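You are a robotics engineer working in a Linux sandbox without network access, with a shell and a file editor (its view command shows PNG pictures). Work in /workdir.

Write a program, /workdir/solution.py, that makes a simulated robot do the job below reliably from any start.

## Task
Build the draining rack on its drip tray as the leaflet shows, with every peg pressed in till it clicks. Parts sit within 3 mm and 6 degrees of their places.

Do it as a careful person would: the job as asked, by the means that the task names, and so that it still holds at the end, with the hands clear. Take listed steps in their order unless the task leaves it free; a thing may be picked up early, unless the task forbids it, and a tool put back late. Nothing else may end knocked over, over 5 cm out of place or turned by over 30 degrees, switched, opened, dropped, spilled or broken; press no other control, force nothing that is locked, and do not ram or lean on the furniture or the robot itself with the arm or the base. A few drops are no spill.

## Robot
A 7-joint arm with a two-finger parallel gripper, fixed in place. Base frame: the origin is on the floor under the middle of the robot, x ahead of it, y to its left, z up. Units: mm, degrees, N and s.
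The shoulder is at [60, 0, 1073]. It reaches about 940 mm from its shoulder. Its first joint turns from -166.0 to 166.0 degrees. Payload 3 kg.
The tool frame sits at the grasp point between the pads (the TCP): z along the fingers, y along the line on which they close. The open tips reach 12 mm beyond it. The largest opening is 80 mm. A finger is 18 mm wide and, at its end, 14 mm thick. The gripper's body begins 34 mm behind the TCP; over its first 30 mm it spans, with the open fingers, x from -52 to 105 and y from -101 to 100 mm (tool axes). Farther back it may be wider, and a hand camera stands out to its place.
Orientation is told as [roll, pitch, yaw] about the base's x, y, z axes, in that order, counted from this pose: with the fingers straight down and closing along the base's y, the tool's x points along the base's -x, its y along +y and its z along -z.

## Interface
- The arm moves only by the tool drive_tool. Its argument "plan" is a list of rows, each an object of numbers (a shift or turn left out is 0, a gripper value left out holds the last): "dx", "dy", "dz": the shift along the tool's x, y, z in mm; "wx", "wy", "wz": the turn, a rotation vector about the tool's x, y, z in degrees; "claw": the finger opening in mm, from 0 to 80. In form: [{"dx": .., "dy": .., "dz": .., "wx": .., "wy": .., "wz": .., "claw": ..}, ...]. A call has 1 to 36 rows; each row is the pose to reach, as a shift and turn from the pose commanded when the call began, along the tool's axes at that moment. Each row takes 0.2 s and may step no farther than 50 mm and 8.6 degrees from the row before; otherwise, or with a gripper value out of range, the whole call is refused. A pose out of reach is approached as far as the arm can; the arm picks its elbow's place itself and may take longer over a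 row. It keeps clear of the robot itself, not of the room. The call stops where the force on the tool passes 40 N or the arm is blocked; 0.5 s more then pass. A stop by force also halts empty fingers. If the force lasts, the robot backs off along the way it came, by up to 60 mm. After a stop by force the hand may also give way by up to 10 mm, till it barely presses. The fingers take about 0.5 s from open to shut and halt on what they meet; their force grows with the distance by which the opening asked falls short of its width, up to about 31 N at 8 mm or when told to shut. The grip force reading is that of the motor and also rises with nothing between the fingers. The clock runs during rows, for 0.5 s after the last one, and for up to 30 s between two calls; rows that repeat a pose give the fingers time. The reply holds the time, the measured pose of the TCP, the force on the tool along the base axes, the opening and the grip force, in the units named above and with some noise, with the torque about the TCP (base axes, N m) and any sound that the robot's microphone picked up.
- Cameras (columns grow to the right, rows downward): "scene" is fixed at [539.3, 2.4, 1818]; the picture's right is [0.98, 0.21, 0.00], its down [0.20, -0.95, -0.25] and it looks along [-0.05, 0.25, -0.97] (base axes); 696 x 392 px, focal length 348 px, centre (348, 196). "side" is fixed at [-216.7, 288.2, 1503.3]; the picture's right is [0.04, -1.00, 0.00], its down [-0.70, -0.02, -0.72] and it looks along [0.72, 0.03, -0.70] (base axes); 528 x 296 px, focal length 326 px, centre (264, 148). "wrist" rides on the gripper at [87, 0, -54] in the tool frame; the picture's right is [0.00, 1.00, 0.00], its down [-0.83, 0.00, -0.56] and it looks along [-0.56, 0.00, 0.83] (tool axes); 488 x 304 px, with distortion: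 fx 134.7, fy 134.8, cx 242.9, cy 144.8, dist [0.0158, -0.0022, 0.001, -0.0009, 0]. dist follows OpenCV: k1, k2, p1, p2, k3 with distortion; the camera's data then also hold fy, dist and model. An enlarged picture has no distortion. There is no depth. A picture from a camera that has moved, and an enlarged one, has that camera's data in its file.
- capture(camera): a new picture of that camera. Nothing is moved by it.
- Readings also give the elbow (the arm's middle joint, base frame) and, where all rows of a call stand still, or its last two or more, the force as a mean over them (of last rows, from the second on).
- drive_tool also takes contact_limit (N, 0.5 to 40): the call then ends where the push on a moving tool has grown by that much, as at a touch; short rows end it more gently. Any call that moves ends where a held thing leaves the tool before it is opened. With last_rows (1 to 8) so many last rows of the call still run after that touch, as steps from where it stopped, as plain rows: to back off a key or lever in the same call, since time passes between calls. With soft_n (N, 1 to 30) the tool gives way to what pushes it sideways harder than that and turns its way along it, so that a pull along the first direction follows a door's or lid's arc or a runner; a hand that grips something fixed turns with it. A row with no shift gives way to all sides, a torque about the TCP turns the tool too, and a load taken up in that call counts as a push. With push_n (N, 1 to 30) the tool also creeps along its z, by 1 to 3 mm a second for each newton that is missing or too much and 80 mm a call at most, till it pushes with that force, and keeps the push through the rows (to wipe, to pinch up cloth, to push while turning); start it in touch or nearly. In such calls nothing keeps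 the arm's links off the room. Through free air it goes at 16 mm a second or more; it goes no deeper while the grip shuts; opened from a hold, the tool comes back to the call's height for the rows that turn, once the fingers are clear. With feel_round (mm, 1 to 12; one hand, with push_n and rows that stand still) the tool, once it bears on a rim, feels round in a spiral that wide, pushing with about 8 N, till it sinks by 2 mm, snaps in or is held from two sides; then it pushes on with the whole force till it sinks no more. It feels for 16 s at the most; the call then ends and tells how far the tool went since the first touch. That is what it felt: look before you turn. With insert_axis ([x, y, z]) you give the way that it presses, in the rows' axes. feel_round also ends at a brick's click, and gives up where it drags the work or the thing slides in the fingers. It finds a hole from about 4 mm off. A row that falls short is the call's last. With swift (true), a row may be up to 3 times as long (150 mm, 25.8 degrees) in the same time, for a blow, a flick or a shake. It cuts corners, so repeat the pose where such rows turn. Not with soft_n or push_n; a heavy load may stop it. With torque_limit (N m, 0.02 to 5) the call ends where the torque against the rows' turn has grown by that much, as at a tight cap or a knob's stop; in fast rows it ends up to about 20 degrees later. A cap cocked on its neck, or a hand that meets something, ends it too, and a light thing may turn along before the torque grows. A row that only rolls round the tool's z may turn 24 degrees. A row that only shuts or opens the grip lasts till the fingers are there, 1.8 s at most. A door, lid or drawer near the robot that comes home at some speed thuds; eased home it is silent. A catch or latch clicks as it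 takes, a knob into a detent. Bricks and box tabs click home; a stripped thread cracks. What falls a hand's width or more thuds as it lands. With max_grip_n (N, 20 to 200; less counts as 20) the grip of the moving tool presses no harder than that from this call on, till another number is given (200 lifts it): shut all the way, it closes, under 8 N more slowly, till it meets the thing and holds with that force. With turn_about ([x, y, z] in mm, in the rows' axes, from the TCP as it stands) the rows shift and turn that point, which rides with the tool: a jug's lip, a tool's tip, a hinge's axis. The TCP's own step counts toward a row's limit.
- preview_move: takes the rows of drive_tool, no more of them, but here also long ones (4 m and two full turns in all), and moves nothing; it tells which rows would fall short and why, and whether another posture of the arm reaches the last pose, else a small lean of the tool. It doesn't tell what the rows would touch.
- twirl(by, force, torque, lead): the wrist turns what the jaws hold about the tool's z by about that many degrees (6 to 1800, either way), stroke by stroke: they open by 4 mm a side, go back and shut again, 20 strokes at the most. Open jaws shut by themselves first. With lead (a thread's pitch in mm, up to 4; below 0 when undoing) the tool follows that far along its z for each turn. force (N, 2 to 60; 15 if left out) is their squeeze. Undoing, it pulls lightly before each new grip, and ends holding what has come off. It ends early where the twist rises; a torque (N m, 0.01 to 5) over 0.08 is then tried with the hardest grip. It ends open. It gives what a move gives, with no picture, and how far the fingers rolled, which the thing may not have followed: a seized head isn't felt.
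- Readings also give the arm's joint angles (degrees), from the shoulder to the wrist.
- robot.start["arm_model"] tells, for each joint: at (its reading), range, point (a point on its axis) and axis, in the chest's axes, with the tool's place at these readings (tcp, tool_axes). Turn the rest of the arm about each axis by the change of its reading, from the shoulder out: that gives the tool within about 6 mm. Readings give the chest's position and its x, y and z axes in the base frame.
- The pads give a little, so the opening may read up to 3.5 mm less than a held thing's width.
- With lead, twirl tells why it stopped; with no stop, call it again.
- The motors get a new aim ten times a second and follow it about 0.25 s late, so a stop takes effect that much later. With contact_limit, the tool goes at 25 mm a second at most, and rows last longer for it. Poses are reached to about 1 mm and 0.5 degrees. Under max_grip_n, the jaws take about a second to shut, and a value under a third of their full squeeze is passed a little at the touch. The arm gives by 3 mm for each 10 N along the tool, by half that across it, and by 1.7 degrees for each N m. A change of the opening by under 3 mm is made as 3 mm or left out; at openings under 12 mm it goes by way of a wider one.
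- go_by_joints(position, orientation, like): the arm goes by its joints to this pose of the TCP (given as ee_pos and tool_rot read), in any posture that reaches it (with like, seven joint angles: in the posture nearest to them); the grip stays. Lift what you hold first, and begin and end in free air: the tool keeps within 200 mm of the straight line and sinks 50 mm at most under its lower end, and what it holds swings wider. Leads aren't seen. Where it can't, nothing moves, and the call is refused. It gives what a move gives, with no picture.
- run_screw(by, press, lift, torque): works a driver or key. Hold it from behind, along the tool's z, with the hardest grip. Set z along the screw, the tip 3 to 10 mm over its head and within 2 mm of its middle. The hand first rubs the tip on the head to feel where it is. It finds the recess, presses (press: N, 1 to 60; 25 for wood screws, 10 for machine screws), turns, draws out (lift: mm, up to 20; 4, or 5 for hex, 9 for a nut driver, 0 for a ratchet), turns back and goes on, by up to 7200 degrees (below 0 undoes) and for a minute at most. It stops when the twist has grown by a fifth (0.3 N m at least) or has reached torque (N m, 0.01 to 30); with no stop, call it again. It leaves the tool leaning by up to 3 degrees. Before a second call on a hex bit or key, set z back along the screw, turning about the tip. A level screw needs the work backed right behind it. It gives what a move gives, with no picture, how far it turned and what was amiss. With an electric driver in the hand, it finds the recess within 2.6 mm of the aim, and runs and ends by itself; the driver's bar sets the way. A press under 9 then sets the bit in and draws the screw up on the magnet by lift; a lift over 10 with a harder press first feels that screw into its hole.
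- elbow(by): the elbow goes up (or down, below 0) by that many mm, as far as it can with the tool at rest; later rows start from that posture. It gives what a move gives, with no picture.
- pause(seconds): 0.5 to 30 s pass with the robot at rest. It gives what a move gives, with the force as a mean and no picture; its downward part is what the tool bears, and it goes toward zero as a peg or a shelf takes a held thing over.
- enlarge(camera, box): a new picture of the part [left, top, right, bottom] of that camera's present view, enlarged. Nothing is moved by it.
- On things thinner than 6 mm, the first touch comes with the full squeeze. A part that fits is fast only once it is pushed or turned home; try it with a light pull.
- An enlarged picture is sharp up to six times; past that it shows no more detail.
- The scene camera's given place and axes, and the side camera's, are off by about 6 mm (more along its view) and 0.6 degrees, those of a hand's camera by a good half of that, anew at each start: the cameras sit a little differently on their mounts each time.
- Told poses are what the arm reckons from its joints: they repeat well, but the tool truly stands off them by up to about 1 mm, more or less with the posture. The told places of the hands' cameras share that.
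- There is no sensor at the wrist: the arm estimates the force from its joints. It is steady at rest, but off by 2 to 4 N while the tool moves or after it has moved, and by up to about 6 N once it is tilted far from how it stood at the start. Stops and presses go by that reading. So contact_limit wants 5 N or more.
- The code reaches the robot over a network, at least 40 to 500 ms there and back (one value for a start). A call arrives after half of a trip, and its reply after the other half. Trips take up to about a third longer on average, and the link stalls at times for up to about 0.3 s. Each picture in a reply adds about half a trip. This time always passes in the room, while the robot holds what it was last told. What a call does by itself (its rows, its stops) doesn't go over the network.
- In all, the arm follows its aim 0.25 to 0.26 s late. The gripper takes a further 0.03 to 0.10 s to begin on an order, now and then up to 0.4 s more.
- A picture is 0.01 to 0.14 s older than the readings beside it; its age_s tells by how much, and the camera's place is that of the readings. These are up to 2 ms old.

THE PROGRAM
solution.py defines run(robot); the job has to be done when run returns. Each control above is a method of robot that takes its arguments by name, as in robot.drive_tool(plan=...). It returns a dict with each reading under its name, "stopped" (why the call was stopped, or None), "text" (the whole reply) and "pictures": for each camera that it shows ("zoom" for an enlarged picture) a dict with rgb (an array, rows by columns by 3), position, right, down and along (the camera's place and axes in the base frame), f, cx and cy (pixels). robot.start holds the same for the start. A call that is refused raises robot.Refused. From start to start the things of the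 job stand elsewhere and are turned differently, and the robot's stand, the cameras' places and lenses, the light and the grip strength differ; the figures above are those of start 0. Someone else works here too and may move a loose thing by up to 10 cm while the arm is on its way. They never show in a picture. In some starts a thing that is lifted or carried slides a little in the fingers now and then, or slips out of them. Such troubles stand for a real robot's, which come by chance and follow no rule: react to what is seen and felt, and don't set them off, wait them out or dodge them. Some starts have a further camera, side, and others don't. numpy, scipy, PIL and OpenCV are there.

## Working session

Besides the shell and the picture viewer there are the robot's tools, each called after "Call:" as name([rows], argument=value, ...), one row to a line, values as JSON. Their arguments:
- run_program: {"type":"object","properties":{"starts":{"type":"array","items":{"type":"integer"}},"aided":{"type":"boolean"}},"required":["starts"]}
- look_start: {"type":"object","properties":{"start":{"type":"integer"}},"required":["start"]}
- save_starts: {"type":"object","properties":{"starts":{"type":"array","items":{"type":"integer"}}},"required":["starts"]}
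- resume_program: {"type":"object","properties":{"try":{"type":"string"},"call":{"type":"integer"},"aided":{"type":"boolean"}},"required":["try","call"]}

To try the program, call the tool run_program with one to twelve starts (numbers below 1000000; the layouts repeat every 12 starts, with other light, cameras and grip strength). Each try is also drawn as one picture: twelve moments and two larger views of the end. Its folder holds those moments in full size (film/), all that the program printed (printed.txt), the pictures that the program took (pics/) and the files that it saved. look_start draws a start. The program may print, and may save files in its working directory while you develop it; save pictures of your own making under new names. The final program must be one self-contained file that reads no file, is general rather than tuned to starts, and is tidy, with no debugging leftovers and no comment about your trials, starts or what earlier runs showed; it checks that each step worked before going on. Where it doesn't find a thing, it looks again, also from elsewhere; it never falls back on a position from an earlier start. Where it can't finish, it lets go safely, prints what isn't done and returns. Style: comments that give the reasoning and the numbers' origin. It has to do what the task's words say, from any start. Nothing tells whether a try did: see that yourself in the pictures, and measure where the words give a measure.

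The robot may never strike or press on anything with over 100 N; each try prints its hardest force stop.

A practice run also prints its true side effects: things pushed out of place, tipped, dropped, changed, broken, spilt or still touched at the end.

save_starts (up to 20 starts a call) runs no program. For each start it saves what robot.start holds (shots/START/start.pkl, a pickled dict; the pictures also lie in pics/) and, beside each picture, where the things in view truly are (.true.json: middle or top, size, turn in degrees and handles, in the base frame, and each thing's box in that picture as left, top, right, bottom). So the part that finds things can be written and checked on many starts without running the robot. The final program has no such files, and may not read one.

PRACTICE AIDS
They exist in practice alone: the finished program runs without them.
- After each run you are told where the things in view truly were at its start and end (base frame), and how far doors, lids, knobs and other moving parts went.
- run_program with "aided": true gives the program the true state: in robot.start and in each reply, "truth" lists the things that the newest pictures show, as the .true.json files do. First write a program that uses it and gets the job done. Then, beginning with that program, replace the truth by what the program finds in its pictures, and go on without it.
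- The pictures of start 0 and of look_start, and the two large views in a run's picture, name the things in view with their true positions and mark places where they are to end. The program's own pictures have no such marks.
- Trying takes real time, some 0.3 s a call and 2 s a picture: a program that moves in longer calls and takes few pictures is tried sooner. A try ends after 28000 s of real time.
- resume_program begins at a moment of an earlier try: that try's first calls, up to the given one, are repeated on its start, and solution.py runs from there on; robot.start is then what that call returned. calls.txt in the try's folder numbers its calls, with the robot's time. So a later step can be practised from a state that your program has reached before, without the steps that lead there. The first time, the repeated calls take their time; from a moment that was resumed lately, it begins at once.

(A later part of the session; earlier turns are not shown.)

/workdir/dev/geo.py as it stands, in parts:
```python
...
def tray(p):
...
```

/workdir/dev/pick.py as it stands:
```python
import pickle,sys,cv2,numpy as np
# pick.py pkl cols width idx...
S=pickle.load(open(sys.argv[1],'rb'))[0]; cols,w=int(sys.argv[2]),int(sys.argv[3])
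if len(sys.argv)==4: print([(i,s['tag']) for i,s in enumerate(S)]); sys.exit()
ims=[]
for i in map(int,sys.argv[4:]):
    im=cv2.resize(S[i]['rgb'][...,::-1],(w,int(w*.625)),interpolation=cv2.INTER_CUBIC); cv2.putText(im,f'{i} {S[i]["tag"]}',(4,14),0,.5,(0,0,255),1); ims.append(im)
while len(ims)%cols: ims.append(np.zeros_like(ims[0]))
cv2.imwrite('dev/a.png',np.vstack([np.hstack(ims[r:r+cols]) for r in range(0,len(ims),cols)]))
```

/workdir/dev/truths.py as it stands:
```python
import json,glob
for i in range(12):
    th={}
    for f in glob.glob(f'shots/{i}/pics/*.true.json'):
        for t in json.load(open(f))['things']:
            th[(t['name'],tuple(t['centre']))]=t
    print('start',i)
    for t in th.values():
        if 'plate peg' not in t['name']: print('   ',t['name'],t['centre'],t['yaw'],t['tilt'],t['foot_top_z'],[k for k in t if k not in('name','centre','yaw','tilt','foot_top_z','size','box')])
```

View /workdir/start0/pics/000_scene.png

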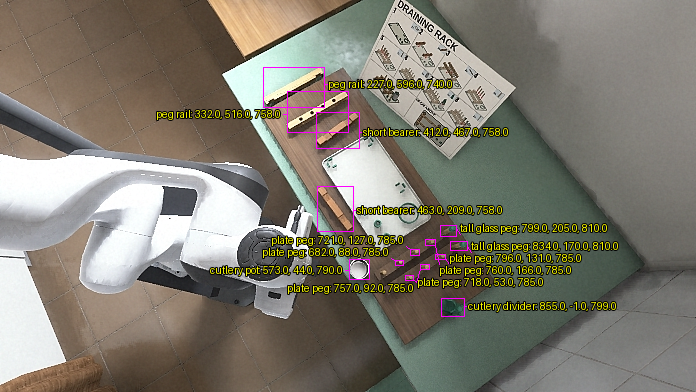

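```bash
cd /workdir && python3 dev/truths.py && python3 dev/pick.py runs/008_start0/shots.pkl 2 700 && python3 dev/pick.py runs/008_start0/shots.pkl 2 700 3 5 7 9 && cat dev/kin_test.py && python3 -c "
import pickle
s=pickle.load(open('shots/0/start.pkl','rb'))
print(s.keys()); print(s['arm_model']); print(s['text'])"
```

```text
start 0
    short bearer [463.0, 209.0, 758.0] -41.0 0 [745.0, 771.0] []
    short bearer [412.0, 467.0, 758.0] -129.0 0 [745.0, 771.0] []
    peg rail [332.0, 516.0, 758.0] 45.0 0 [745.0, 771.0] []
    peg rail [227.0, 596.0, 740.0] 45.0 90 [730.0, 750.0] []
    cutlery pot [573.0, 44.0, 790.0] 45.0 0 [745.0, 835.0] []
    cutlery divider [855.0, -1.0, 799.0] -140.0 0 [745.0, 853.0] []
    tall glass peg [799.0, 205.0, 810.0] -45.0 0 [745.0, 875.0] []
    tall glass peg [834.0, 170.0, 810.0] -45.0 0 [745.0, 875.0] []
start 1
    short bearer [325.0, 566.0, 758.0] 45.0 0 [745.0, 771.0] []
    short bearer [286.0, 605.0, 758.0] 45.0 0 [745.0, 771.0] []
    peg rail [262.0, 658.0, 758.0] 45.0 0 [745.0, 771.0] []
    peg rail [145.0, 665.0, 758.0] -107.0 0 [745.0, 771.0] []
    cutlery pot [873.0, 253.0, 790.0] 102.0 0 [745.0, 835.0] []
    cutlery divider [711.0, 166.0, 799.0] 122.0 0 [745.0, 853.0] []
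    tall glass peg [728.0, 346.0, 810.0] -45.0 0 [745.0, 875.0] []
    tall glass peg [764.0, 311.0, 810.0] -45.0 0 [745.0, 875.0] []
start 2
    short bearer [396.0, 566.0, 758.0] 45.0 0 [745.0, 771.0] []
    short bearer [357.0, 605.0, 758.0] 45.0 0 [745.0, 771.0] []
    peg rail [332.0, 658.0, 758.0] 45.0 0 [745.0, 771.0] []
    peg rail [233.0, 692.0, 758.0] -113.0 0 [745.0, 771.0] []
    cutlery pot [938.0, 231.0, 790.0] 151.0 0 [745.0, 835.0] []
    cutlery divider [797.0, 64.0, 799.0] -60.0 0 [745.0, 853.0] []
    tall glass peg [799.0, 346.0, 810.0] -45.0 0 [745.0, 875.0] []
    tall glass peg [834.0, 311.0, 810.0] -45.0 0 [745.0, 875.0] []
start 3
    short bearer [396.0, 566.0, 758.0] 45.0 0 [745.0, 771.0] []
    short bearer [357.0, 605.0, 758.0] 45.0 0 [745.0, 771.0] []
    peg rail [322.0, 702.0, 758.0] 30.0 0 [745.0, 771.0] []
    peg rail [358.0, 450.0, 758.0] 133.0 0 [745.0, 771.0] []
    cutlery pot [568.0, 213.0, 790.0] -14.0 0 [745.0, 835.0] []
    cutlery divider [783.0, 176.0, 799.0] -87.0 0 [745.0, 853.0] []
    tall glass peg [799.0, 346.0, 810.0] -45.0 0 [745.0, 875.0] []
    tall glass peg [834.0, 311.0, 810.0] -45.0 0 [745.0, 875.0] []
start 4
    short bearer [356.0, 687.0, 758.0] 50.0 0 [745.0, 771.0] []
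    short bearer [359.0, 470.0, 758.0] 42.0 0 [745.0, 771.0] []
    peg rail [368.0, 552.0, 758.0] 45.0 0 [745.0, 771.0] []
    peg rail [329.0, 590.0, 758.0] 45.0 0 [745.0, 771.0] []
    cutlery pot [947.0, 103.0, 790.0] 141.0 0 [745.0, 835.0] []
    cutlery divider [863.0, 75.0, 799.0] -102.0 0 [745.0, 853.0] []
    tall glass peg [834.0, 240.0, 810.0] -45.0 0 [745.0, 875.0] []
    tall glass peg [870.0, 205.0, 810.0] -45.0 0 [745.0, 875.0] []
start 5
    short bearer [342.0, 250.0, 758.0] 143.0 0 [745.0, 771.0] []
    short bearer [251.0, 499.0, 758.0] 45.0 0 [745.0, 771.0] []
    peg rail [197.0, 520.0, 758.0] 46.0 0 [745.0, 771.0] []
    peg rail [122.0, 624.0, 743.0] -136.0 0 [730.0, 756.0] []
    cutlery pot [827.0, 90.0, 790.0] -90.0 0 [745.0, 835.0] []
    cutlery divider [801.0, -51.0, 749.0] -147.0 95 [711.0, 788.0] []
    tall glass peg [693.0, 240.0, 810.0] -45.0 0 [745.0, 875.0] []
    tall glass peg [728.0, 205.0, 810.0] -45.0 0 [745.0, 875.0] []
start 6
    short bearer [391.0, 323.0, 758.0] -39.0 0 [745.0, 771.0] []
    short bearer [357.0, 534.0, 758.0] 45.0 0 [745.0, 771.0] []
    peg rail [332.0, 587.0, 758.0] 45.0 0 [745.0, 771.0] []
    peg rail [262.0, 619.0, 758.0] 65.0 0 [745.0, 771.0] []
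    cutlery pot [921.0, 120.0, 790.0] -43.0 0 [745.0, 835.0] []
    cutlery divider [739.0, -28.0, 799.0] 57.0 0 [745.0, 853.0] []
    tall glass peg [799.0, 276.0, 810.0] -45.0 0 [745.0, 875.0] []
    tall glass peg [834.0, 240.0, 810.0] -45.0 0 [745.0, 875.0] []
start 7
    short bearer [351.0, 293.0, 758.0] 140.0 0 [745.0, 771.0] []
    short bearer [244.0, 518.0, 758.0] -129.0 0 [745.0, 771.0] []
    peg rail [234.0, 581.0, 758.0] 45.0 0 [745.0, 771.0] []
    peg rail [169.0, 673.0, 752.0] -145.0 18 [730.0, 774.0] []
    cutlery pot [827.0, 116.0, 790.0] -165.0 0 [745.0, 835.0] []
    cutlery divider [666.0, 13.0, 799.0] 83.0 0 [745.0, 853.0] []
    tall glass peg [728.0, 276.0, 810.0] -45.0 0 [745.0, 875.0] []
    tall glass peg [764.0, 240.0, 810.0] -45.0 0 [745.0, 875.0] []
start 8
    short bearer [431.0, 530.0, 758.0] 45.0 0 [745.0, 771.0] []
    short bearer [456.0, 308.0, 758.0] -32.0 0 [745.0, 771.0] []
    peg rail [368.0, 622.0, 758.0] 45.0 0 [745.0, 771.0] []
    peg rail [277.0, 614.0, 758.0] -136.0 0 [745.0, 771.0] []
    cutlery pot [853.0, 163.0, 790.0] -14.0 0 [745.0, 835.0] []
    cutlery divider [768.0, 75.0, 799.0] 116.0 0 [745.0, 853.0] []
    tall glass peg [834.0, 311.0, 810.0] -45.0 0 [745.0, 875.0] []
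    tall glass peg [870.0, 276.0, 810.0] -45.0 0 [745.0, 875.0] []
start 9
    short bearer [395.0, 313.0, 758.0] -42.0 0 [745.0, 771.0] []
    short bearer [237.0, 558.0, 758.0] 51.0 0 [745.0, 771.0] []
    peg rail [368.0, 552.0, 758.0] 45.0 0 [745.0, 771.0] []
    peg rail [329.0, 590.0, 758.0] 45.0 0 [745.0, 771.0] []
    cutlery pot [932.0, 62.0, 790.0] 120.0 0 [745.0, 835.0] []
    cutlery divider [738.0, -1.0, 799.0] -154.0 0 [745.0, 853.0] []
    tall glass peg [834.0, 240.0, 810.0] -45.0 0 [745.0, 875.0] []
    tall glass peg [870.0, 205.0, 810.0] -45.0 0 [745.0, 875.0] []
start 10
    short bearer [361.0, 389.0, 758.0] 45.0 0 [745.0, 771.0] []
    short bearer [322.0, 428.0, 758.0] 45.0 0 [745.0, 771.0] []
    peg rail [297.0, 481.0, 758.0] 45.0 0 [745.0, 771.0] []
    peg rail [258.0, 520.0, 758.0] 45.0 0 [745.0, 771.0] []
    cutlery pot [817.0, -59.0, 790.0] 60.0 0 [745.0, 835.0] []
    cutlery divider [665.0, -93.0, 799.0] -89.0 0 [745.0, 853.0] []
    tall glass peg [764.0, 170.0, 810.0] -45.0 0 [745.0, 875.0] []
    tall glass peg [799.0, 134.0, 810.0] -45.0 0 [745.0, 875.0] []
start 11
    short bearer [327.0, 269.0, 758.0] -56.0 0 [745.0, 771.0] []
    short bearer [295.0, 409.0, 758.0] -133.0 0 [745.0, 771.0] []
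    peg rail [297.0, 481.0, 758.0] 45.0 0 [745.0, 771.0] []
    peg rail [190.0, 537.0, 756.0] 77.0 11 [730.0, 783.0] []
    cutlery pot [702.0, -122.0, 790.0] 165.0 0 [745.0, 835.0] []
    cutlery divider [769.0, -30.0, 799.0] -18.0 0 [745.0, 853.0] []
    tall glass peg [764.0, 170.0, 810.0] -45.0 0 [745.0, 875.0] []
    tall glass peg [799.0, 134.0, 810.0] -45.0 0 [745.0, 875.0] []
[(0, 's0'), (1, 'side'), (2, 'wide'), (3, 'survey'), (4, 'wide'), (5, 'survey'), (6, 'wide'), (7, 'survey'), (8, 'wide'), (9, 'survey'), (10, 'cal'), (11, 'cal'), (12, 'cal'), (13, 'cal'), (14, 'cal'), (15, 'finger'), (16, 'finger'), (17, 'sleft'), (18, 'sright'), (19, 'short bearer'), (20, 'short bearer'), (21, 'short bearer'), (22, 'short bearer'), (23, 'peg rail'), (24, 'peg rail'), (25, 'peg rail'), (26, 'peg rail'), (27, 'cutlery pot'), (28, 'cutlery pot'), (29, 'cutlery divider'), (30, 'cutlery divider'), (31, 'peg'), (32, 'peg'), (33, 'peg'), (34, 'parked'), (35, 'smid')]
import pickle,numpy as np
from base import *
for n in (0,2,5,11):
    m=pickle.load(open(f'../shots/{n}/start.pkl','rb')); ch=np.array(m['chest position']); m=m['arm_model']
    log=pickle.load(open(f'../runs/008_start{n}/shots.pkl','rb'))[1]; e=[]
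    for q,p,rpy in log:
        R=np.eye(3); t=np.zeros(3)
        for i in range(7):
            Q=Rot.from_rotvec(np.array(m['axis'][i])*(q[i]-m['at'][i]),degrees=True).as_matrix(); pt=np.array(m['point'][i]); t=t+R@(pt-Q@pt); R=R@Q
        e.append([np.linalg.norm(R@m['tcp']+t+ch-p),np.degrees(Rot.from_matrix((R@np.array(m['tool_axes']).T).T@rot_of(rpy)).magnitude())])
    print(n,np.max(e,0).round(2),np.min([l[0] for l in log],0),np.max([l[0] for l in log],0))
dict_keys(['stopped', 'text', 'clock', 'ee_pos', 'tool_rot', 'wrist_force', 'moment', 'width', 'grasp_force', 'joint angles', 'elbow', 'chest position', 'chest axes', 'pictures', 'arm_model'])
{'at': [1.74, -31.41, 0.31, 147.93, 0.19, 63.5, 1.95], 'range': [[-164.0, 164.0], [-99.0, 99.0], [-164.0, 164.0], [6.0, 174.0], [-164.0, 164.0], [-33.0, 179.0], [-209.0, 119.0]], 'point': [[60.0, 0.0, 0.0], [60.0, 0.0, 0.0], [-104.6, -5.0, 269.7], [-34.3, -2.4, 312.7], [346.0, 10.6, 215.1], [346.0, 10.6, 215.1], [433.9, 13.6, 108.1]], 'axis': [[0.0, 0.0, 1.0], [-0.0304, 0.9995, 0.0], [-0.521, -0.0159, 0.8534], [-0.035, 0.9994, -0.0028], [0.8943, 0.0301, -0.4464], [-0.0335, 0.9994, 0.0001], [-0.0002, 0.0001, -1.0]], 'slides': [False, False, False, False, False, False, False], 'tcp': [433.9, 13.6, 8.1], 'tool_axes': [[-1.0, 0.0004, 0.0002], [0.0004, 1.0, 0.0001], [-0.0002, 0.0001, -1.0]]}
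clock: 0.0
ee_pos: [433.9, 13.6, 1080.9]
tool_rot: [0.0, 0.0, 0.0]
wrist_force: [0.0, 0.0, 0.0]
moment: [0.0, 0.0, 0.0]
width: 80.0
grasp_force: 0.0
joint angles: [1.7, -31.4, 0.3, 147.9, 0.2, 63.5, 1.9]
elbow: [-34.1, -2.1, 1385.9]
chest position: [-0.0, 0.2, 1073.0]
chest axes: [[1.0, 0.0, 0.0], [0.0, 1.0, 0.0], [0.0, 0.0, 1.0]]
```

View /workdir/dev/a.png

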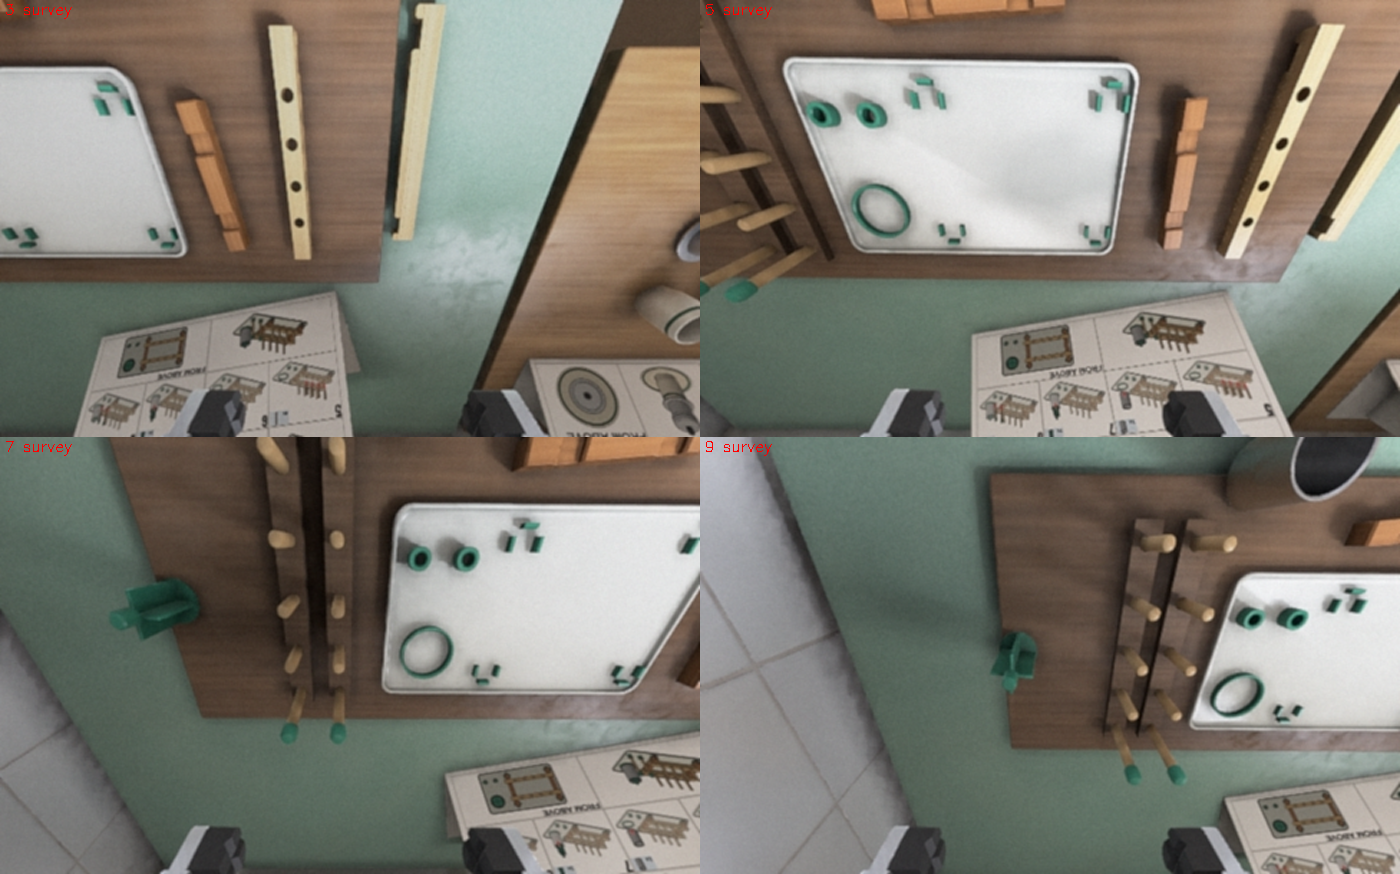

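```bash
mkdir -p /workdir/src && cd /workdir/src && cat > p1_geometry.py <<'EOF'
"""Builds the draining rack on its drip tray, in the order of the leaflet.

The tray is found in the scene camera; everything else is measured with the wrist camera, by fitting
the outlines of models to enlarged pictures. Each part is looked at afresh before it is taken, again
in the fingers before it goes in, and once more in its place. A part that can't be taken in a way that
also seats it (it lies on its side, or is far off) is first put down in a better pose.

Units are mm, degrees and N. Poses are 4 x 4 matrices in the base frame unless said otherwise.
"""
import itertools
from dataclasses import dataclass
from functools import cached_property

import cv2
import numpy as np
from scipy.ndimage import gaussian_filter1d
from scipy.spatial import ConvexHull
from scipy.spatial.transform import Rotation

inv = np.linalg.inv
norm = np.linalg.norm
X, Y, Z = np.eye(3)


class Trouble(Exception):
    """A step went wrong, but may be tried again."""


# ---------------------------------------------------------------------------------------------- poses

def pose(shift=(0, 0, 0), turn=(0, 0, 0)):
    """The pose, or stack of poses, with this shift and this rotation vector."""
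    shift, turn = np.broadcast_arrays(np.asarray(shift, float), np.asarray(turn, float))
    T = np.zeros(shift.shape[:-1] + (4, 4))
    rotation = Rotation.from_rotvec(np.radians(turn).reshape(-1, 3)).as_matrix()
    T[..., :3, :3] = rotation.reshape(shift.shape[:-1] + (3, 3))
    T[..., :3, 3] = shift
    T[..., 3, 3] = 1
    return T


def frame(axes, origin):
    """The pose with these x, y and z axes."""
    T = pose(origin)
    T[:3, :3] = np.transpose(axes)
    return T


def about(axis, angles):
    return pose(turn=np.multiply.outer(angles, axis))


def turn_of(T):
    return Rotation.from_matrix(T[..., :3, :3]).as_rotvec(degrees=True)


def apply(T, points):
    return points @ np.swapaxes(T[..., :3, :3], -1, -2) + T[..., None, :3, 3]


def raised(T, height):
    return pose(np.multiply.outer(height, Z)) @ T


def nudged(T, step):
    """T shifted by step[:3] and turned about its own origin by step[3:], both in the outer axes."""
    moved = pose(turn=step[..., 3:]) @ T
    moved[..., :3, 3] = T[..., :3, 3] + step[..., :3]
    return moved


def angle(a, b):
    """The angle between unit vectors."""
    return np.degrees(np.arccos(np.clip(np.sum(a * b, -1), -1, 1)))


def swing(a, b):
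    """The smallest rotation vector that takes the unit vector a to b."""
    axis = np.cross(a, b)
    return axis / (norm(axis, axis=-1, keepdims=True) + 1e-12) * angle(a, b)[..., None]


DOWN = about(Y, 180)  # the tool at roll, pitch and yaw 0


# --------------------------------------------------------------------------------------------- shapes

def prism(profile, half_width):
    return np.array([(x, y, z) for x, z in profile for y in (-half_width, half_width)], float)


def block(xs, ys, zs):
    return np.array(list(itertools.product(xs, ys, zs)), float)


def lathe(profile, x=0, y=0):
    """A round body from (radius, height) pairs; with 36 sides it is true to 0.4 % of the radius."""
    a = np.radians(np.arange(0, 360, 10))
    return np.vstack([np.c_[x + r * np.cos(a), y + r * np.sin(a), np.full(len(a), z)] for r, z in profile])


class Shape:
    """A body made of convex pieces. Marks are flat outlines on it, each with the way that it faces."""

    def __init__(self, pieces, marks=()):
        self.pieces, self.marks = pieces, marks
        self.corners = np.vstack(pieces)
        self.planes = [np.unique(ConvexHull(p).equations.round(6), axis=0) for p in pieces]
        self.skins = {}

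    def distance(self, points):
        """About how far the points are outside the body (inside: below 0)."""
        return np.min([(points @ p[:, :3].T + p[:, 3]).max(-1) for p in self.planes], axis=0)

    def skin(self, step):
        """Points all over the surface, about a step apart."""
        if step not in self.skins:
            points = []
            for piece, planes in zip(self.pieces, self.planes):
                ticks = [np.linspace(a, b, int(np.ceil((b - a) / step)) + 1)
                         for a, b in zip(piece.min(0), piece.max(0))]
                grid = np.stack(np.meshgrid(*ticks), -1).reshape(-1, 3)
                gaps = grid @ planes[:, :3].T + planes[:, 3]
                gap, normal = gaps.max(1), planes[gaps.argmax(1), :3]
                points.append((grid - gap[:, None] * normal)[abs(gap) < 0.6 * step])
            points = np.vstack(points)
            self.skins[step] = points[abs(self.distance(points)) < 0.3]
        return self.skins[step]


# All sizes below were measured by fitting these models to close pictures from many sides.

def notched_bar(half_length, notch, side):
    """The pieces of a 20 x 26 bar with two notches, 21.4 wide and 7 deep, above (side 1) or below."""
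    a, b, end = notch - 10.7, notch + 10.7, half_length
    outer = [(b, 6), (b, 11), (b + 2, 13), (end, 13), (end, 6)]
    middle = [(-a, 6), (-a, 11), (2 - a, 13), (a - 2, 13), (a, 11), (a, 6)]
    pieces = [block((-end, end), (-10, 10), (-13, 6)), prism(middle, 10),
              prism(outer, 10), prism(outer, 10) * (-1, 1, 1)]
    return [piece * (1, 1, side) for piece in pieces]


def top_face(x0, x1):
    return block((x0, x1), (-10, 10), (13,)), Z


SEAT_U, NOTCH_V, HOLES = 92, 42.5, (-63, -21, 21, 63)
RING, SOCKETS = (173, 45), ((150, -55), (198, -55))

# Parts have their origin in their middle and z up as they stand in the rack.
BEARER_SHAPE = Shape(notched_bar(80, NOTCH_V, 1),
                     [top_face(-80, -55.2), top_face(-29.8, 29.8), top_face(55.2, 80)])
RAIL_SHAPE = Shape(notched_bar(112, SEAT_U, -1),
                   [top_face(-112, 112)] + [(lathe([(6.3, 13)], x), Z) for x in HOLES])
PEG_SHAPE = Shape([lathe([(4.5, -40), (6, -38.5), (6, 38.5), (4.5, 40)])])
TALL_PEG_SHAPE = Shape([lathe([(4.5, -65), (6, -63.5), (6, 40)]),
                        lathe([(6, 40), (8.5, 44), (8.5, 58), (5.8, 65)])])
POT_SHAPE = Shape([lathe([(27.5, -45), (27.5, 45)])], [(lathe([(r, 45)]), Z) for r in (25, 27.5)])
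DIVIDER_SHAPE = Shape([lathe([(24, -54), (24, -49)]),
                       block((-22, 22), (-1.5, 1.5), (-49, 30)), block((-1.5, 1.5), (-22, 22), (-49, 30)),
                       lathe([(7, 30), (7, 51.6), (4.6, 54)])])


def tray_fittings():
    """The green brackets, ring and sockets on the tray."""
    def stop(gap, u, v, yaw):
        profile = [(gap, 0), (gap + 5, 0), (gap + 5, 10), (gap + 2, 10), (gap, 7)]
        return apply(pose((u, v, 0), yaw * Z), prism(profile, 7))

    pieces = [lathe([(32, 0), (32, 11.7)], *RING)]
    pieces += [lathe([(11, 0), (11, 18), (10, 19)], *socket) for socket in SOCKETS]
    for u, side in itertools.product((-SEAT_U, SEAT_U), (-1, 1)):
        pieces += [stop(10.65, u, 68 * side, 0), stop(10.65, u, 68 * side, 180), stop(80.7, u, 0, 90 * side)]
    return Shape(pieces)


# The tray's frame: the origin on its floor under the rack's middle, u (x) toward the ring's end and
# v (y) toward the ring's side. Tray and peg holder are fixed to one board. Areas are (u range, v range).
FITTINGS = tray_fittings()
TRAY_AREA, RIM_Z = ((-115, 225), (-100, 100)), 7.5
BOARD_AREA, BOARD_Z = ((-375, 485), (-185, 149)), -7
TABLE_Z = -22
HOLDER_U, HOLDER_PLATE_V, HOLDER_TALL_V = (280, 330), (-125, -70, -15, 40), 95
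HOLDER = Shape([block((u - 14, u + 14), (-147, 117), (BOARD_Z, BOARD_Z + 20)) for u in HOLDER_U])

# The gripper in the tool frame: body, box on its back, camera, camera stalk and flange.
HAND = Shape([block((-22, 22), (-101, 101), (-100, -34)), block((-52, -20), (-20, 20), (-90, -35)),
              block((68, 108), (-18, 18), (-80, -35)),
              prism([(68, -60), (100, -80), (48, -150), (20, -130)], 12), lathe([(48, -160), (48, -100)])])
FINGER = Shape([block((-9, 9), (0, 14), (-8, 12)),
                np.vstack([block((-9, 9), (0, 14), (-8,)), block((-10, 10), (0, 26), (-20, -36))])])


def both_fingers(points, opening):
    """Points of one finger, given from its pad's face, on both fingers at this opening (or openings)."""
    one = points + np.multiply.outer(opening, Y / 2)[..., None, :]
    return np.concatenate([one, one * (1, -1, 1)], -2)


# ---------------------------------------------------------------------------------------- kinds of parts

@dataclass
class Kind:
    name: str
    shape: Shape
    colour: str
    symmetries: np.ndarray  # turns that leave the part looking the same
    rests: list             # (turn from upright, cost of putting it down so or None) for each way it can lie
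    holds: list             # (tool in the part's frame, width between the pads, cost)
    entry: float            # how far below the mouth of its seat it ends
    clicks: bool = False
    is_round: bool = False

    @cached_property
    def grips(self):
        """Holds that keep the part off the hand: poses (hold, symmetry, 4, 4), widths and costs."""
        tools, widths, costs = (np.array(column) for column in zip(*self.holds))
        skin = self.shape.skin(4)
        skin = skin[::max(1, len(skin) // 600)]
        fits = np.array([HAND.distance(apply(inv(tool), skin)).min() > 3 for tool in tools])
        return self.symmetries @ tools[fits, None], widths[fits], costs[fits]


def bar_holds(along):
    """Across either pair of faces, from any side, at several places, leans and depths."""
    holds = []
    for roll, x, sink, lean, flip in itertools.product(
            (0, 90, 180), along, (10, 5, 0, -8), (-60, -45, -30, -15, 0, 15, 30, 45, 60), (0, 180)):
        height, width = (20, 26) if roll == 90 else (26, 20)
        if sink < 0 and (lean or abs(x) > 20):
            continue  # the very tips of the pads hold a bar only near its middle
        tool = about(X, roll) @ pose((x, 0, height / 2 - sink), lean * Y) @ about(Z, flip) @ DOWN
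        holds.append((tool, width, abs(x) / 40 + {10: 0.1, 5: 0, 0: 0.6, -8: 4}[sink]))
    return holds


def round_holds(width, heights, spins=(0,)):
    """Across a round part, at (height, cost) pairs along its axis, leaning by any angle."""
    leans = (0, 10, 20, 30, 40, 50, 60, 75, 90, 105, 120, 135, 150, 180)
    return [(pose((0, 0, z), spin * Z) @ about(Y, side * lean) @ DOWN, width, cost)
            for (z, cost), spin, lean, side in itertools.product(heights, spins, leans, (1, -1))
            if side == 1 or lean % 180]


ANY_TURN, QUARTER_TURNS, HALF_TURNS = (about(Z, np.arange(0, 360, step)) for step in (15, 90, 180))
UPRIGHT, LYING, UPSIDE_DOWN = pose(), about(Y, 90), about(X, 180)
BAR_RESTS = [(UPRIGHT, 0), (about(X, 90), 0), (UPSIDE_DOWN, None), (about(Y, 90), 1)]

BEARER = Kind("bearer", BEARER_SHAPE, "beech", HALF_TURNS, BAR_RESTS, bar_holds((-65, -20, 0, 20, 65)), 10)
RAIL = Kind("rail", RAIL_SHAPE, "pine", HALF_TURNS, BAR_RESTS, bar_holds((-72, -42, -20, 0, 20, 42, 72)), 14)
PEG = Kind("plate peg", PEG_SHAPE, "dowel", np.vstack([ANY_TURN, ANY_TURN @ UPSIDE_DOWN]),
           [(UPRIGHT, 1), (LYING, 0)], round_holds(12, [(30, 0), (35, 0.5), (15, 1), (0, 2)]),
           15, clicks=True, is_round=True)
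TALL_PEG = Kind("tall peg", TALL_PEG_SHAPE, "dowel", ANY_TURN,
                [(UPRIGHT, 3), (about(Y, 88.8), 0)], round_holds(17, [(52, 0)]) + round_holds(12, [(20, 1)]),
                17, clicks=True, is_round=True)
POT = Kind("pot", POT_SHAPE, "steel", ANY_TURN, [(UPRIGHT, 0), (LYING, 2), (UPSIDE_DOWN, None)],
           round_holds(55, [(28, 0), (36, 0.4), (0, 1), (-30, 2)]), 12, is_round=True)
# A lying divider rests on its disc and on two fins, with the knob 5.5 degrees down.
DIVIDER = Kind("divider", DIVIDER_SHAPE, "green", QUARTER_TURNS,
               [(UPRIGHT, 0), (about(Y, 95.5) @ about(Z, 45), 0)],
               round_holds(14, [(47, 0)], range(0, 90, 15)), 88)
EOF
cat > p2_arm.py <<'EOF'


# ------------------------------------------------------------------------------------------------ arm

class Arm:
    """The robot's controls in terms of poses, and what the arm can reach."""

    def __init__(self, robot):
        self.robot, self.state = robot, robot.start
        model = robot.start["arm_model"]
        chest = frame(robot.start["chest axes"], robot.start["chest position"])
        self.zero, self.limits = np.array(model["at"]), np.array(model["range"])
        self.axes = np.array(model["axis"]) @ chest[:3, :3].T
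        self.pivots = apply(chest, np.array(model["point"]))
        self.tool = chest @ frame(model["tool_axes"], model["tcp"])
        self.shoulder = self.pivots[0]
        self.holding = False

    @property
    def pose(self):
        rotation = Rotation.from_euler("xyz", self.state["tool_rot"], degrees=True)
        return pose(self.state["ee_pos"], rotation.as_rotvec(degrees=True)) @ DOWN

    @property
    def width(self):
        return self.state["width"]

    def bearing(self, points):
        offset = points - self.shoulder
        return np.degrees(np.arctan2(offset[..., 1], offset[..., 0]))

    def forward(self, joints):
        """The tool's poses, and each joint's axis and pivot, for a stack of joint angles."""
        T, axes, pivots = pose(np.zeros((len(joints), 3))), [], []
        for axis, pivot, change in zip(self.axes, self.pivots, (joints - self.zero).T):
            axes.append(T[:, :3, :3] @ axis)
            pivots.append(T[:, :3, :3] @ pivot + T[:, :3, 3])
            T = T @ pose(pivot) @ about(axis, change) @ pose(-pivot)
        return T @ self.tool, np.stack(axes, 1), np.stack(pivots, 1)

    @staticmethod
    def lean_and_yaw(T, near):
        """The tool's turn as a lean from straight down after a yaw, which is taken close to near."""
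        lean = swing(-Z, T[..., :3, 2])
        yaw = turn_of(pose(turn=-lean) @ T @ DOWN)[..., 2]
        return lean, near + (yaw - near + 180) % 360 - 180

    def solve(self, T):
        """Joint angles with the elbow up for a stack of poses, their strain (inf: out of reach), pivots."""
        bearing = self.bearing(T[:, :3, 3] - 250 * T[:, :3, 2])
        middle = self.limits[6].mean()
        joints = np.tile([0.0, 15, 0, 95, 0, 70, 0], (len(T), 1))
        joints[:, 0], joints[:, 6] = bearing, bearing - self.lean_and_yaw(T, bearing - middle)[1]
        mobility = np.array([1, 1, 0.05, 1, 1, 1, 1])  # the arm itself hardly swings its elbow aside
        for _ in range(14):  # damped Newton steps, in which 300 mm count as much as a radian
            now, axes, pivots = self.forward(joints)
            error = np.c_[(T - now)[:, :3, 3] / 300, np.radians(turn_of(T @ np.swapaxes(now, 1, 2)
                                                                        if False else T @ inv(now)))]
            jacobian = np.concatenate([np.cross(axes, now[:, None, :3, 3] - pivots) / 300, axes], 2)
            weighted = jacobian * mobility[:, None]
            normal = np.swapaxes(jacobian, 1, 2) @ weighted + 0.002 * np.eye(6)
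            step = np.degrees(weighted @ np.linalg.solve(normal, error[..., None]))[..., 0]
            joints += step * np.minimum(1, 25 / (abs(step).max(1, keepdims=True) + 1e-9))
        joints[:, 6] = middle + (joints[:, 6] - middle + 180) % 360 - 180
        limits = self.limits.copy()
        limits[3, 0] = 27  # here the arm is stretched straight
        spare = np.minimum(joints - limits[:, 0], limits[:, 1] - joints).min(1)
        reached = (norm(error, axis=1) < 0.005) & (spare > 10)
        return joints, np.where(reached, np.maximum(0, 30 - spare) / 10, np.inf), pivots

    def path(self, goal, stride=45, turn=8):
        """Poses on the straight way to the goal, a row apart. The wrist turns the way its range allows."""
        start = self.pose
        here, there = self.state["joint angles"], self.solve(goal[None])[0][0]
        lean0, yaw0 = self.lean_and_yaw(start, here[0] + here[2] - here[6])
        small = norm(turn_of(goal @ inv(start))) < 10
        lean1, yaw1 = self.lean_and_yaw(goal, yaw0 if small else there[0] + there[2] - there[6])
        shift = (goal - start)[:3, 3]
        rows = int(max(norm(shift) / stride, (abs(yaw1 - yaw0) + norm(lean1 - lean0)) / turn)) + 1
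        t = np.linspace(0, 1, rows + 1)[1:, None]
        yaws = about(Z, yaw0 + t[:, 0] * (yaw1 - yaw0))
        return pose(start[:3, 3] + t * shift, lean0 + t * (lean1 - lean0)) @ yaws @ DOWN

    def drive(self, steps, claw=None, **options):
        """One call with rows given as poses in the tool's frame."""
        rows = [dict(zip(("dx", "dy", "dz", "wx", "wy", "wz"), map(float, (*step[:3, 3], *turn_of(step)))))
                for step in steps]
        if claw is not None:
            rows = [dict(row, claw=float(claw)) for row in rows]
        self.state = self.robot.drive_tool(plan=rows, **options)
        if self.holding and self.width < 6:  # the thinnest part is 12 wide
            self.holding = False
            raise Trouble("it slipped out of the fingers")

    def follow(self, poses, claw=None):
        """Goes through free air. 20 rows turn by under 180 degrees, so a rotation vector can tell them."""
        for part in np.array_split(poses, -(-len(poses) // 20)):
            self.drive(inv(self.pose) @ part, claw)
            if self.state["stopped"] or norm((self.pose - part[-1])[:3, 3]) > 15:
                raise Trouble("the arm did not get there")

    def settle(self, goal):
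        """Rows count from the commanded pose, not the reached one, so what is left is taken out."""
        for _ in range(3):
            left = inv(self.pose) @ goal
            if norm(left[:3, 3]) < 0.3 and norm(turn_of(left)) < 0.2:
                break
            self.follow(self.path(goal))

    def slide(self, shift, limit=None, stride=10):
        """A slow straight move, which ends at a touch of limit N. Tells whether it touched."""
        rows = min(36, int(norm(shift) / stride) + 1)
        steps = np.linspace(0, 1, rows + 1)[1:, None] * (self.pose[:3, :3].T @ shift)
        self.drive(pose(steps), **({"contact_limit": limit} if limit else {}))
        return bool(self.state["stopped"])

    def grip(self, opening):
        self.holding = False
        self.drive([pose()] * 2, opening)

    def heard_click(self):
        heard = [line for line in self.state["text"].splitlines() if line.startswith("heard")]
        return any(word in line for line in heard for word in ("snap", "click"))
EOF
python3 - <<'EOF'
s=open('/workdir/src/p2_arm.py').read()
s=s.replace("""np.radians(turn_of(T @ np.swapaxes(now, 1, 2)
                                                                        if False else T @ inv(now)))]""","np.radians(turn_of(T @ inv(now)))]")
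open('/workdir/src/p2_arm.py','w').write(s)
EOF
cat > p3_plan.py <<'EOF'


# ---------------------------------------------------------------------------------------------- room

class HeightMap:
    """The highest point over each 2 mm cell of the bench, in the tray's frame.

    What is clear of this map at some pose is clear straight above it too, so the hand always comes
    from above and leaves upward.
    """

    CELL, ORIGIN, SIZE = 2, np.array([-900, -500]), (950, 550)

    def __init__(self, tray, parts):
        self.tray, self.to_tray = tray, inv(tray)
        ticks = [o + self.CELL * np.arange(n) for o, n in zip(self.ORIGIN, self.SIZE)]
        u, v = np.meshgrid(*ticks, indexing="ij")
        heights = np.full(self.SIZE, TABLE_Z, np.float32)
        heights[self.within(u, v, BOARD_AREA)] = BOARD_Z
        heights[self.within(u, v, TRAY_AREA)] = RIM_Z
        heights[self.within(u, v, TRAY_AREA, -8)] = 0
        # The leaflet leans back by about 50 degrees, somewhere behind the tray: a ramp covers it.
        behind = self.within(u, v, ((-450, 260), (160, 600)))
        heights[behind] = np.minimum(TABLE_Z + (v[behind] - 160) * np.tan(np.radians(55)), 330)
        things = [(FITTINGS, tray), (HOLDER, tray)] + [(part.kind.shape, part.pose) for part in parts]
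        for shape, T in things:
            points = apply(self.to_tray @ T, shape.skin(1.5))
            np.maximum.at(heights, self.cells(points), points[:, 2])
        self.maps = {0: heights}

    @staticmethod
    def within(u, v, area, margin=0):
        (u0, u1), (v0, v1) = area
        return (u >= u0 - margin) & (u <= u1 + margin) & (v >= v0 - margin) & (v <= v1 + margin)

    def cells(self, points):
        return tuple(np.clip((points[..., k] - self.ORIGIN[k]) / self.CELL + 0.5, 0, self.SIZE[k] - 1).astype(int)
                     for k in (0, 1))

    def top(self, points, margin):
        """The greatest height within margin of points in the tray's frame (margin below 0: the least)."""
        if margin not in self.maps:
            size = 2 * (abs(margin) // self.CELL) + 1
            disc = cv2.getStructuringElement(cv2.MORPH_ELLIPSE, (size, size))
            self.maps[margin] = (cv2.dilate if margin > 0 else cv2.erode)(self.maps[0], disc)
        return self.maps[margin][self.cells(points)]

    def clearance(self, T, points, margin):
        """How far points that ride on the poses T stay above whatever lies within margin of them."""
        points = apply((self.to_tray @ T).astype(np.float32), points.astype(np.float32))
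        return (points[..., 2] - self.top(points, margin)).min(-1)


# ------------------------------------------------------------------------------------------ planning

@dataclass
class Plan:
    pick: np.ndarray     # the tool where it takes the part
    opening: float       # of the fingers on their way down
    width: float         # of the part between them
    in_hand: np.ndarray  # the part in the tool's frame
    target: np.ndarray   # where the part goes
    final: bool          # whether that is its seat


class Planner:
    """Chooses how to hold a part, and where to put it down in between if no one hold does the job.

    Costs are rough grades: 0 is ideal, and putting a part down once more costs REGRIP.
    """

    REGRIP = 5
    RELEASE = 10  # the fingers open by this much to let go

    def __init__(self, arm, room):
        self.arm, self.room = arm, room

    def rate(self, tools, openings):
        """The cost of having the tool at each of these poses, with the fingers at these openings."""
        room = self.room
        fingers = both_fingers(FINGER.skin(7), openings)
        cost = np.where(room.clearance(tools, fingers, 2) > 0.5, 0.0, np.inf)
        ok = np.isfinite(cost)
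        cost[ok] += np.where(room.clearance(tools[ok], HAND.skin(12), 6) > 2, 0, np.inf)
        ok = np.isfinite(cost)
        if not ok.any():
            return cost
        tools = tools[ok]
        _, strain, pivots = self.arm.solve(tools)
        # Forearm and wrist are about 60 thick in radius, round the line from the elbow to the flange.
        links = np.stack([(pivots[:, 3] + pivots[:, 4]) / 2, pivots[:, 4], apply(tools, -207 * Z[None])[:, 0]], 1)
        strain[room.clearance(pose(), links, 60) < 75] = np.inf
        tight = (room.clearance(tools, fingers[ok], 6) < 2.5) * 0.5 + (room.clearance(tools, HAND.skin(12), 12) < 6) * 1.5
        cost[ok] = strain + tight + (angle(tools[:, :3, 2], -Z) / 30) ** 2
        return cost

    def grade(self, kind, places, spare, misfit=3):
        """For the part at each place and each hold: the best symmetry's cost, its index and the tool's pose.

        The fingers always close along a level line; the pads turn a part that is askew by up to misfit.
        """
        grips, widths, _ = kind.grips
        tools = places[:, None, None] @ grips
        closing = tools[..., :3, 1]
        askew = np.degrees(np.arcsin(np.clip(abs(closing[..., 2]), 0, 1)))
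        usable = (askew < misfit) & (angle(tools[..., :3, 2], -Z) < 63)
        level = closing[usable] * (1, 1, 0)
        turns = swing(closing[usable], level / norm(level, axis=1, keepdims=True))
        tools[usable] = nudged(tools[usable], np.c_[np.zeros_like(turns), turns])
        openings = np.broadcast_to(np.minimum(widths + spare, 80)[:, None], usable.shape)
        cost = np.full(usable.shape, np.inf)
        for chunk in np.array_split(np.argwhere(usable), usable.sum() // 2000 + 1):
            at = tuple(chunk.T)
            cost[at] = self.rate(tools[at], openings[at]) + askew[at] / 15
        # Of equal ways, take the one with the camera on the robot's side: the wrist turns least.
        outward = tools[..., :3, 3] - self.arm.shoulder
        cost += 0.1 * (1 + np.sum(tools[..., :2, 0] * outward[..., :2], -1) / norm(outward[..., :2], axis=-1))
        best = cost.argmin(2)
        return cost.min(2), best, np.take_along_axis(tools, best[..., None, None, None], 2)[:, :, 0]

    def stopovers(self, kind, near):
        """Poses in which the part could be put down on a free, flat piece of the board, and their costs."""
        room = self.room
        (u0, u1), (v0, v1) = BOARD_AREA
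        spots = np.array([(u, v, BOARD_Z) for u in range(u0, u1, 15) for v in range(v0, v1, 15)], float)
        reach = norm(apply(room.tray, spots)[:, :2] - self.arm.shoulder[:2], axis=1)
        crowded = sum(np.clip(room.top(spots, margin) - RIM_Z, 0, 60) / 60 for margin in (40, 70, 110))
        cost = crowded + abs(reach - 580) / 150 + norm(apply(room.tray, spots) - near, axis=1) / 500
        places, costs = [], []
        for rest, rest_cost in kind.rests:
            if rest_cost is None:
                continue
            for yaw in (0,) if kind.is_round and rest[2, 2] > 0.9 else range(0, 360, 45):
                turned = about(Z, yaw) @ rest
                skin = apply(turned, kind.shape.skin(8))
                feet = spots[:, None] + skin[skin[:, 2] < skin[:, 2].min() + 25]
                flat = (room.top(feet, 24).max(1) <= BOARD_Z) & (room.top(feet, -10).min(1) >= BOARD_Z)
                if flat.any():
                    best = np.where(flat, cost, np.inf).argmin()
                    height = -apply(turned, kind.shape.corners)[:, 2].min()
                    places.append(room.tray @ pose(spots[best] + height * Z) @ turned)
                    costs.append(self.REGRIP + rest_cost + cost[best] / 2)
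        return np.array(places), np.array(costs)

    def plan(self, part, seat, rng=None):
        """The next handling of the part. With rng, good holds are shuffled, to get another one."""
        kind = part.kind
        grips, widths, hold_cost = kind.grips
        if rng is not None:
            hold_cost = hold_cost + rng.uniform(0, 1.5, len(hold_cost))
        # Open wide where there is room, as that forgives an error in the part's place.
        spares = (24, 10)
        graded = [self.grade(kind, part.pose[None], spare, misfit=25) for spare in spares]
        pick_costs = np.array([g[0][0] + penalty for g, penalty in zip(graded, (0, 0.7))])
        pick_cost = pick_costs.min(0)

        places = seat[None]
        cost, symmetry, tools = self.grade(kind, places, self.RELEASE)
        cost += 2 * (angle(tools[..., :3, 2], -Z) / 30) ** 2 + hold_cost  # seating wants a straight, firm hold
        onward = cost  # for each place and hold: the cost from putting the part down there to the end
        if np.min(pick_cost + hold_cost + onward) > self.REGRIP + 2:
            stops, stop_costs = self.stopovers(kind, part.pose[:3, 3])
            if len(stops):
                stop_cost, stop_symmetry, _ = self.grade(kind, stops, spares[0])
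                for _ in range(3):  # a bar on its side may need three: into the open, on end, upright
                    remaining = (stop_cost + hold_cost + onward.min(0)).min(1)
                    onward = np.vstack([cost, stop_cost + (stop_costs + remaining)[:, None]])
                places, symmetry = np.vstack([places, stops]), np.vstack([symmetry, stop_symmetry])
        total = pick_cost + hold_cost + onward
        if not np.isfinite(total.min()):
            raise Trouble("no way to take it")
        place, hold = np.unravel_index(total.argmin(), total.shape)
        choice = pick_costs[:, hold].argmin()
        return Plan(pick=graded[choice][2][0, hold], opening=min(widths[hold] + spares[choice], 80),
                    width=widths[hold], in_hand=inv(grips[hold, symmetry[place, hold]]),
                    target=places[place], final=place == 0)
EOF
cd /workdir && cat > dev/lib.py <<'EOF'
# loads the sections as one module for offline tests
import types,glob,sys,pickle,json,time
import numpy as np
S=types.ModuleType('sol'); sys.modules['sol']=S
exec(compile(''.join(open(f).read() for f in sorted(glob.glob('/workdir/src/p[0-9]_*.py'))),'sol','exec'),S.__dict__)
globals().update({k:v for k,v in S.__dict__.items() if not k.startswith('__')})
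np.set_printoptions(precision=2,suppress=True,linewidth=170)
ORG={0:(534.7,336.1),1:(463.7,477.1),2:(534.7,477.1),3:(534.7,477.1),4:(569.7,371.1),9:(569.7,371.1),5:(428.7,371.1),6:(534.7,407.1),7:(463.7,407.1),8:(569.7,442.1),10:(499.7,301.1),11:(499.7,301.1)}
def true_tray(n): return pose((*ORG[n%12],752),-45*Z)
KIND={'short bearer':BEARER,'peg rail':RAIL,'plate peg':PEG,'tall glass peg':TALL_PEG,'cutlery pot':POT,'cutlery divider':DIVIDER}
def true_pose(t):
    T=pose(t['centre'],t['yaw']*Z); n=t['name']
    if t['tilt']==90: T=T@about(X,-90)
    elif t['tilt']==95: T=pose(t['centre'],-10*Z)@about(Y,95.5)@about(Z,45)
    elif t['tilt']==18: T=T@about(X,18)
    elif t['tilt']==11: T=T@about(Y,11)
    return T
def truths(n):
    th={}
    for f in glob.glob(f'/workdir/shots/{n%12}/pics/*.true.json'):
        for t in json.load(open(f))['things']: th[(t['name'],tuple(t['centre']))]=t
    return [t for t in th.values() if t['name'] in KIND]
class FakeRobot:
    def __init__(s,n): s.start=pickle.load(open(f'/workdir/shots/{n}/start.pkl','rb'))
EOF
cat > dev/t_plan.py <<'EOF'
from lib import *
for n in map(int,sys.argv[1:]):
    arm=Arm(FakeRobot(n)); tray=true_tray(n)
    parts=[types.SimpleNamespace(kind=KIND[t['name']],pose=true_pose(t)) for t in truths(n) if 'plate' not in t['name']]
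    parts+=[types.SimpleNamespace(kind=PEG,pose=tray@pose((u,v,33))) for v in HOLDER_PLATE_V for u in HOLDER_U]
    seats=[(BEARER,pose((u,0,13),90*Z)) for u in (92,-92)]+[(RAIL,pose((0,v,25))) for v in (42.5,-42.5)]+[(PEG,pose((u,v,63))) for v in (42.5,-42.5) for u in HOLES]+[(POT,pose((*RING,45))),(DIVIDER,pose((*RING,56)))]+[(TALL_PEG,pose((*s,67))) for s in SOCKETS]
    done=[]; out=[]
    for kind,seat in seats:
        part=[p for p in parts if p.kind is kind and not any(p is d for d in done)][0]; done.append(part)
        for k in range(5):
            t=time.time()
            try: pl=Planner(arm,HeightMap(tray,[p for p in parts if p is not part])).plan(part,tray@seat)
            except Trouble as e: out.append(kind.name+' FAIL'); part.pose=tray@seat; break
            put=pl.target@inv(pl.in_hand)
            out.append('%s %.0f>%.0f g%s%s'%(kind.name[:4],angle(pl.pick[:3,2],-Z),angle(put[:3,2],-Z),inv(pl.in_hand)[:3,3].round().astype(int).tolist(),'' if pl.final else ' VIA%s up%s %.1fs'%((inv(tray)@pl.target)[:2,3].round(),pl.target[2,:3].round(),time.time()-t)))
            part.pose=pl.target
            if pl.final: break
    print(n,' | '.join(out).replace(', ',','))
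EOF
cd dev && time python3 t_plan.py 0 2 5 7 11
```

```text
0 bear 0>0 g[0,0,8] | bear 0>0 g[0,0,8] | rail 0>0 g[0,0,8] | rail 0>0 g[0,18,0] VIA[-345.  -50.] up[0. 1. 0.] 1.4s | rail 30>60 g[0,10,0] VIA[-345.  -50.] up[-1.  0.  0.] 1.5s | rail 60>30 g[0,0,13] | plat 0>0 g[0,0,30] | plat 0>0 g[0,0,30] | plat 0>0 g[0,0,30] | plat 0>0 g[0,0,30] | plat 0>0 g[0,0,30] | plat 0>0 g[0,0,30] | plat 0>0 g[0,0,30] | plat 0>0 g[0,0,30] | pot 0>0 g[0,0,28] | divi 0>0 g[0,0,47] | tall 0>0 g[0,0,52] | tall 10>10 g[0,0,52]
2 bear 0>0 g[0,0,8] | bear 0>0 g[0,0,8] | rail 0>0 g[0,0,8] | rail 0>0 g[0,0,8] | plat 0>0 g[0,0,30] | plat 0>0 g[0,0,30] | plat 0>0 g[0,0,30] | plat 0>0 g[0,0,30] | plat 0>0 g[0,0,30] | plat 0>0 g[0,0,30] | plat 0>0 g[0,0,30] | plat 0>0 g[0,0,30] | pot FAIL | divi 0>0 g[0,0,47] | tall 10>10 g[0,0,52] | tall 20>20 g[0,0,52]
5 bear 0>0 g[0,0,8] | bear 0>0 g[0,0,8] | rail 0>0 g[0,0,8] | rail 0>0 g[0,0,21] | plat 0>0 g[0,0,30] | plat 0>0 g[0,0,30] | plat 0>0 g[0,0,30] | plat 0>0 g[0,0,30] | plat 0>0 g[0,0,30] | plat 0>0 g[0,0,30] | plat 0>0 g[0,0,30] | plat 0>0 g[0,0,30] | pot 0>0 g[0,0,28] | divi 10>10 g[0,0,47] VIA[ 420. -110.] up[-1.  1. -0.] 1.0s | divi 56>40 g[0,0,47] VIA[ 420. -125.] up[0. 0. 1.] 1.0s | divi 0>0 g[0,0,47] | tall 0>0 g[0,0,52] | tall 0>0 g[0,0,52]
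7 bear 0>0 g[0,0,8] | bear 0>0 g[0,0,8] | rail 0>0 g[0,0,8] | rail 0>0 g[0,0,8] | plat 0>0 g[0,0,30] | plat 0>0 g[0,0,30] | plat 0>0 g[0,0,30] | plat 0>0 g[0,0,30] | plat 0>0 g[0,0,30] | plat 0>0 g[0,0,30] | plat 0>0 g[0,0,30] | plat 0>0 g[0,0,30] | pot 0>0 g[0,0,28] | divi 0>0 g[0,0,47] | tall 0>0 g[0,0,52] | tall 0>0 g[0,0,52]
11 bear 0>0 g[0,0,8] | bear 0>0 g[0,0,8] | rail 0>0 g[0,0,8] | rail 11>0 g[0,0,8] | plat 0>0 g[0,0,30] | plat 0>0 g[0,0,30] | plat 0>0 g[0,0,30] | plat 0>0 g[0,0,30] | plat 0>0 g[0,0,30] | plat 0>0 g[0,0,30] | plat 0>0 g[0,0,30] | plat 0>0 g[0,0,30] | pot 0>0 g[0,0,28] | divi 0>0 g[0,0,47] | tall 0>0 g[0,0,52] | tall 0>0 g[0,0,52]
real	0m29.477s
user	0m29.540s
sys	0m0.353s
```

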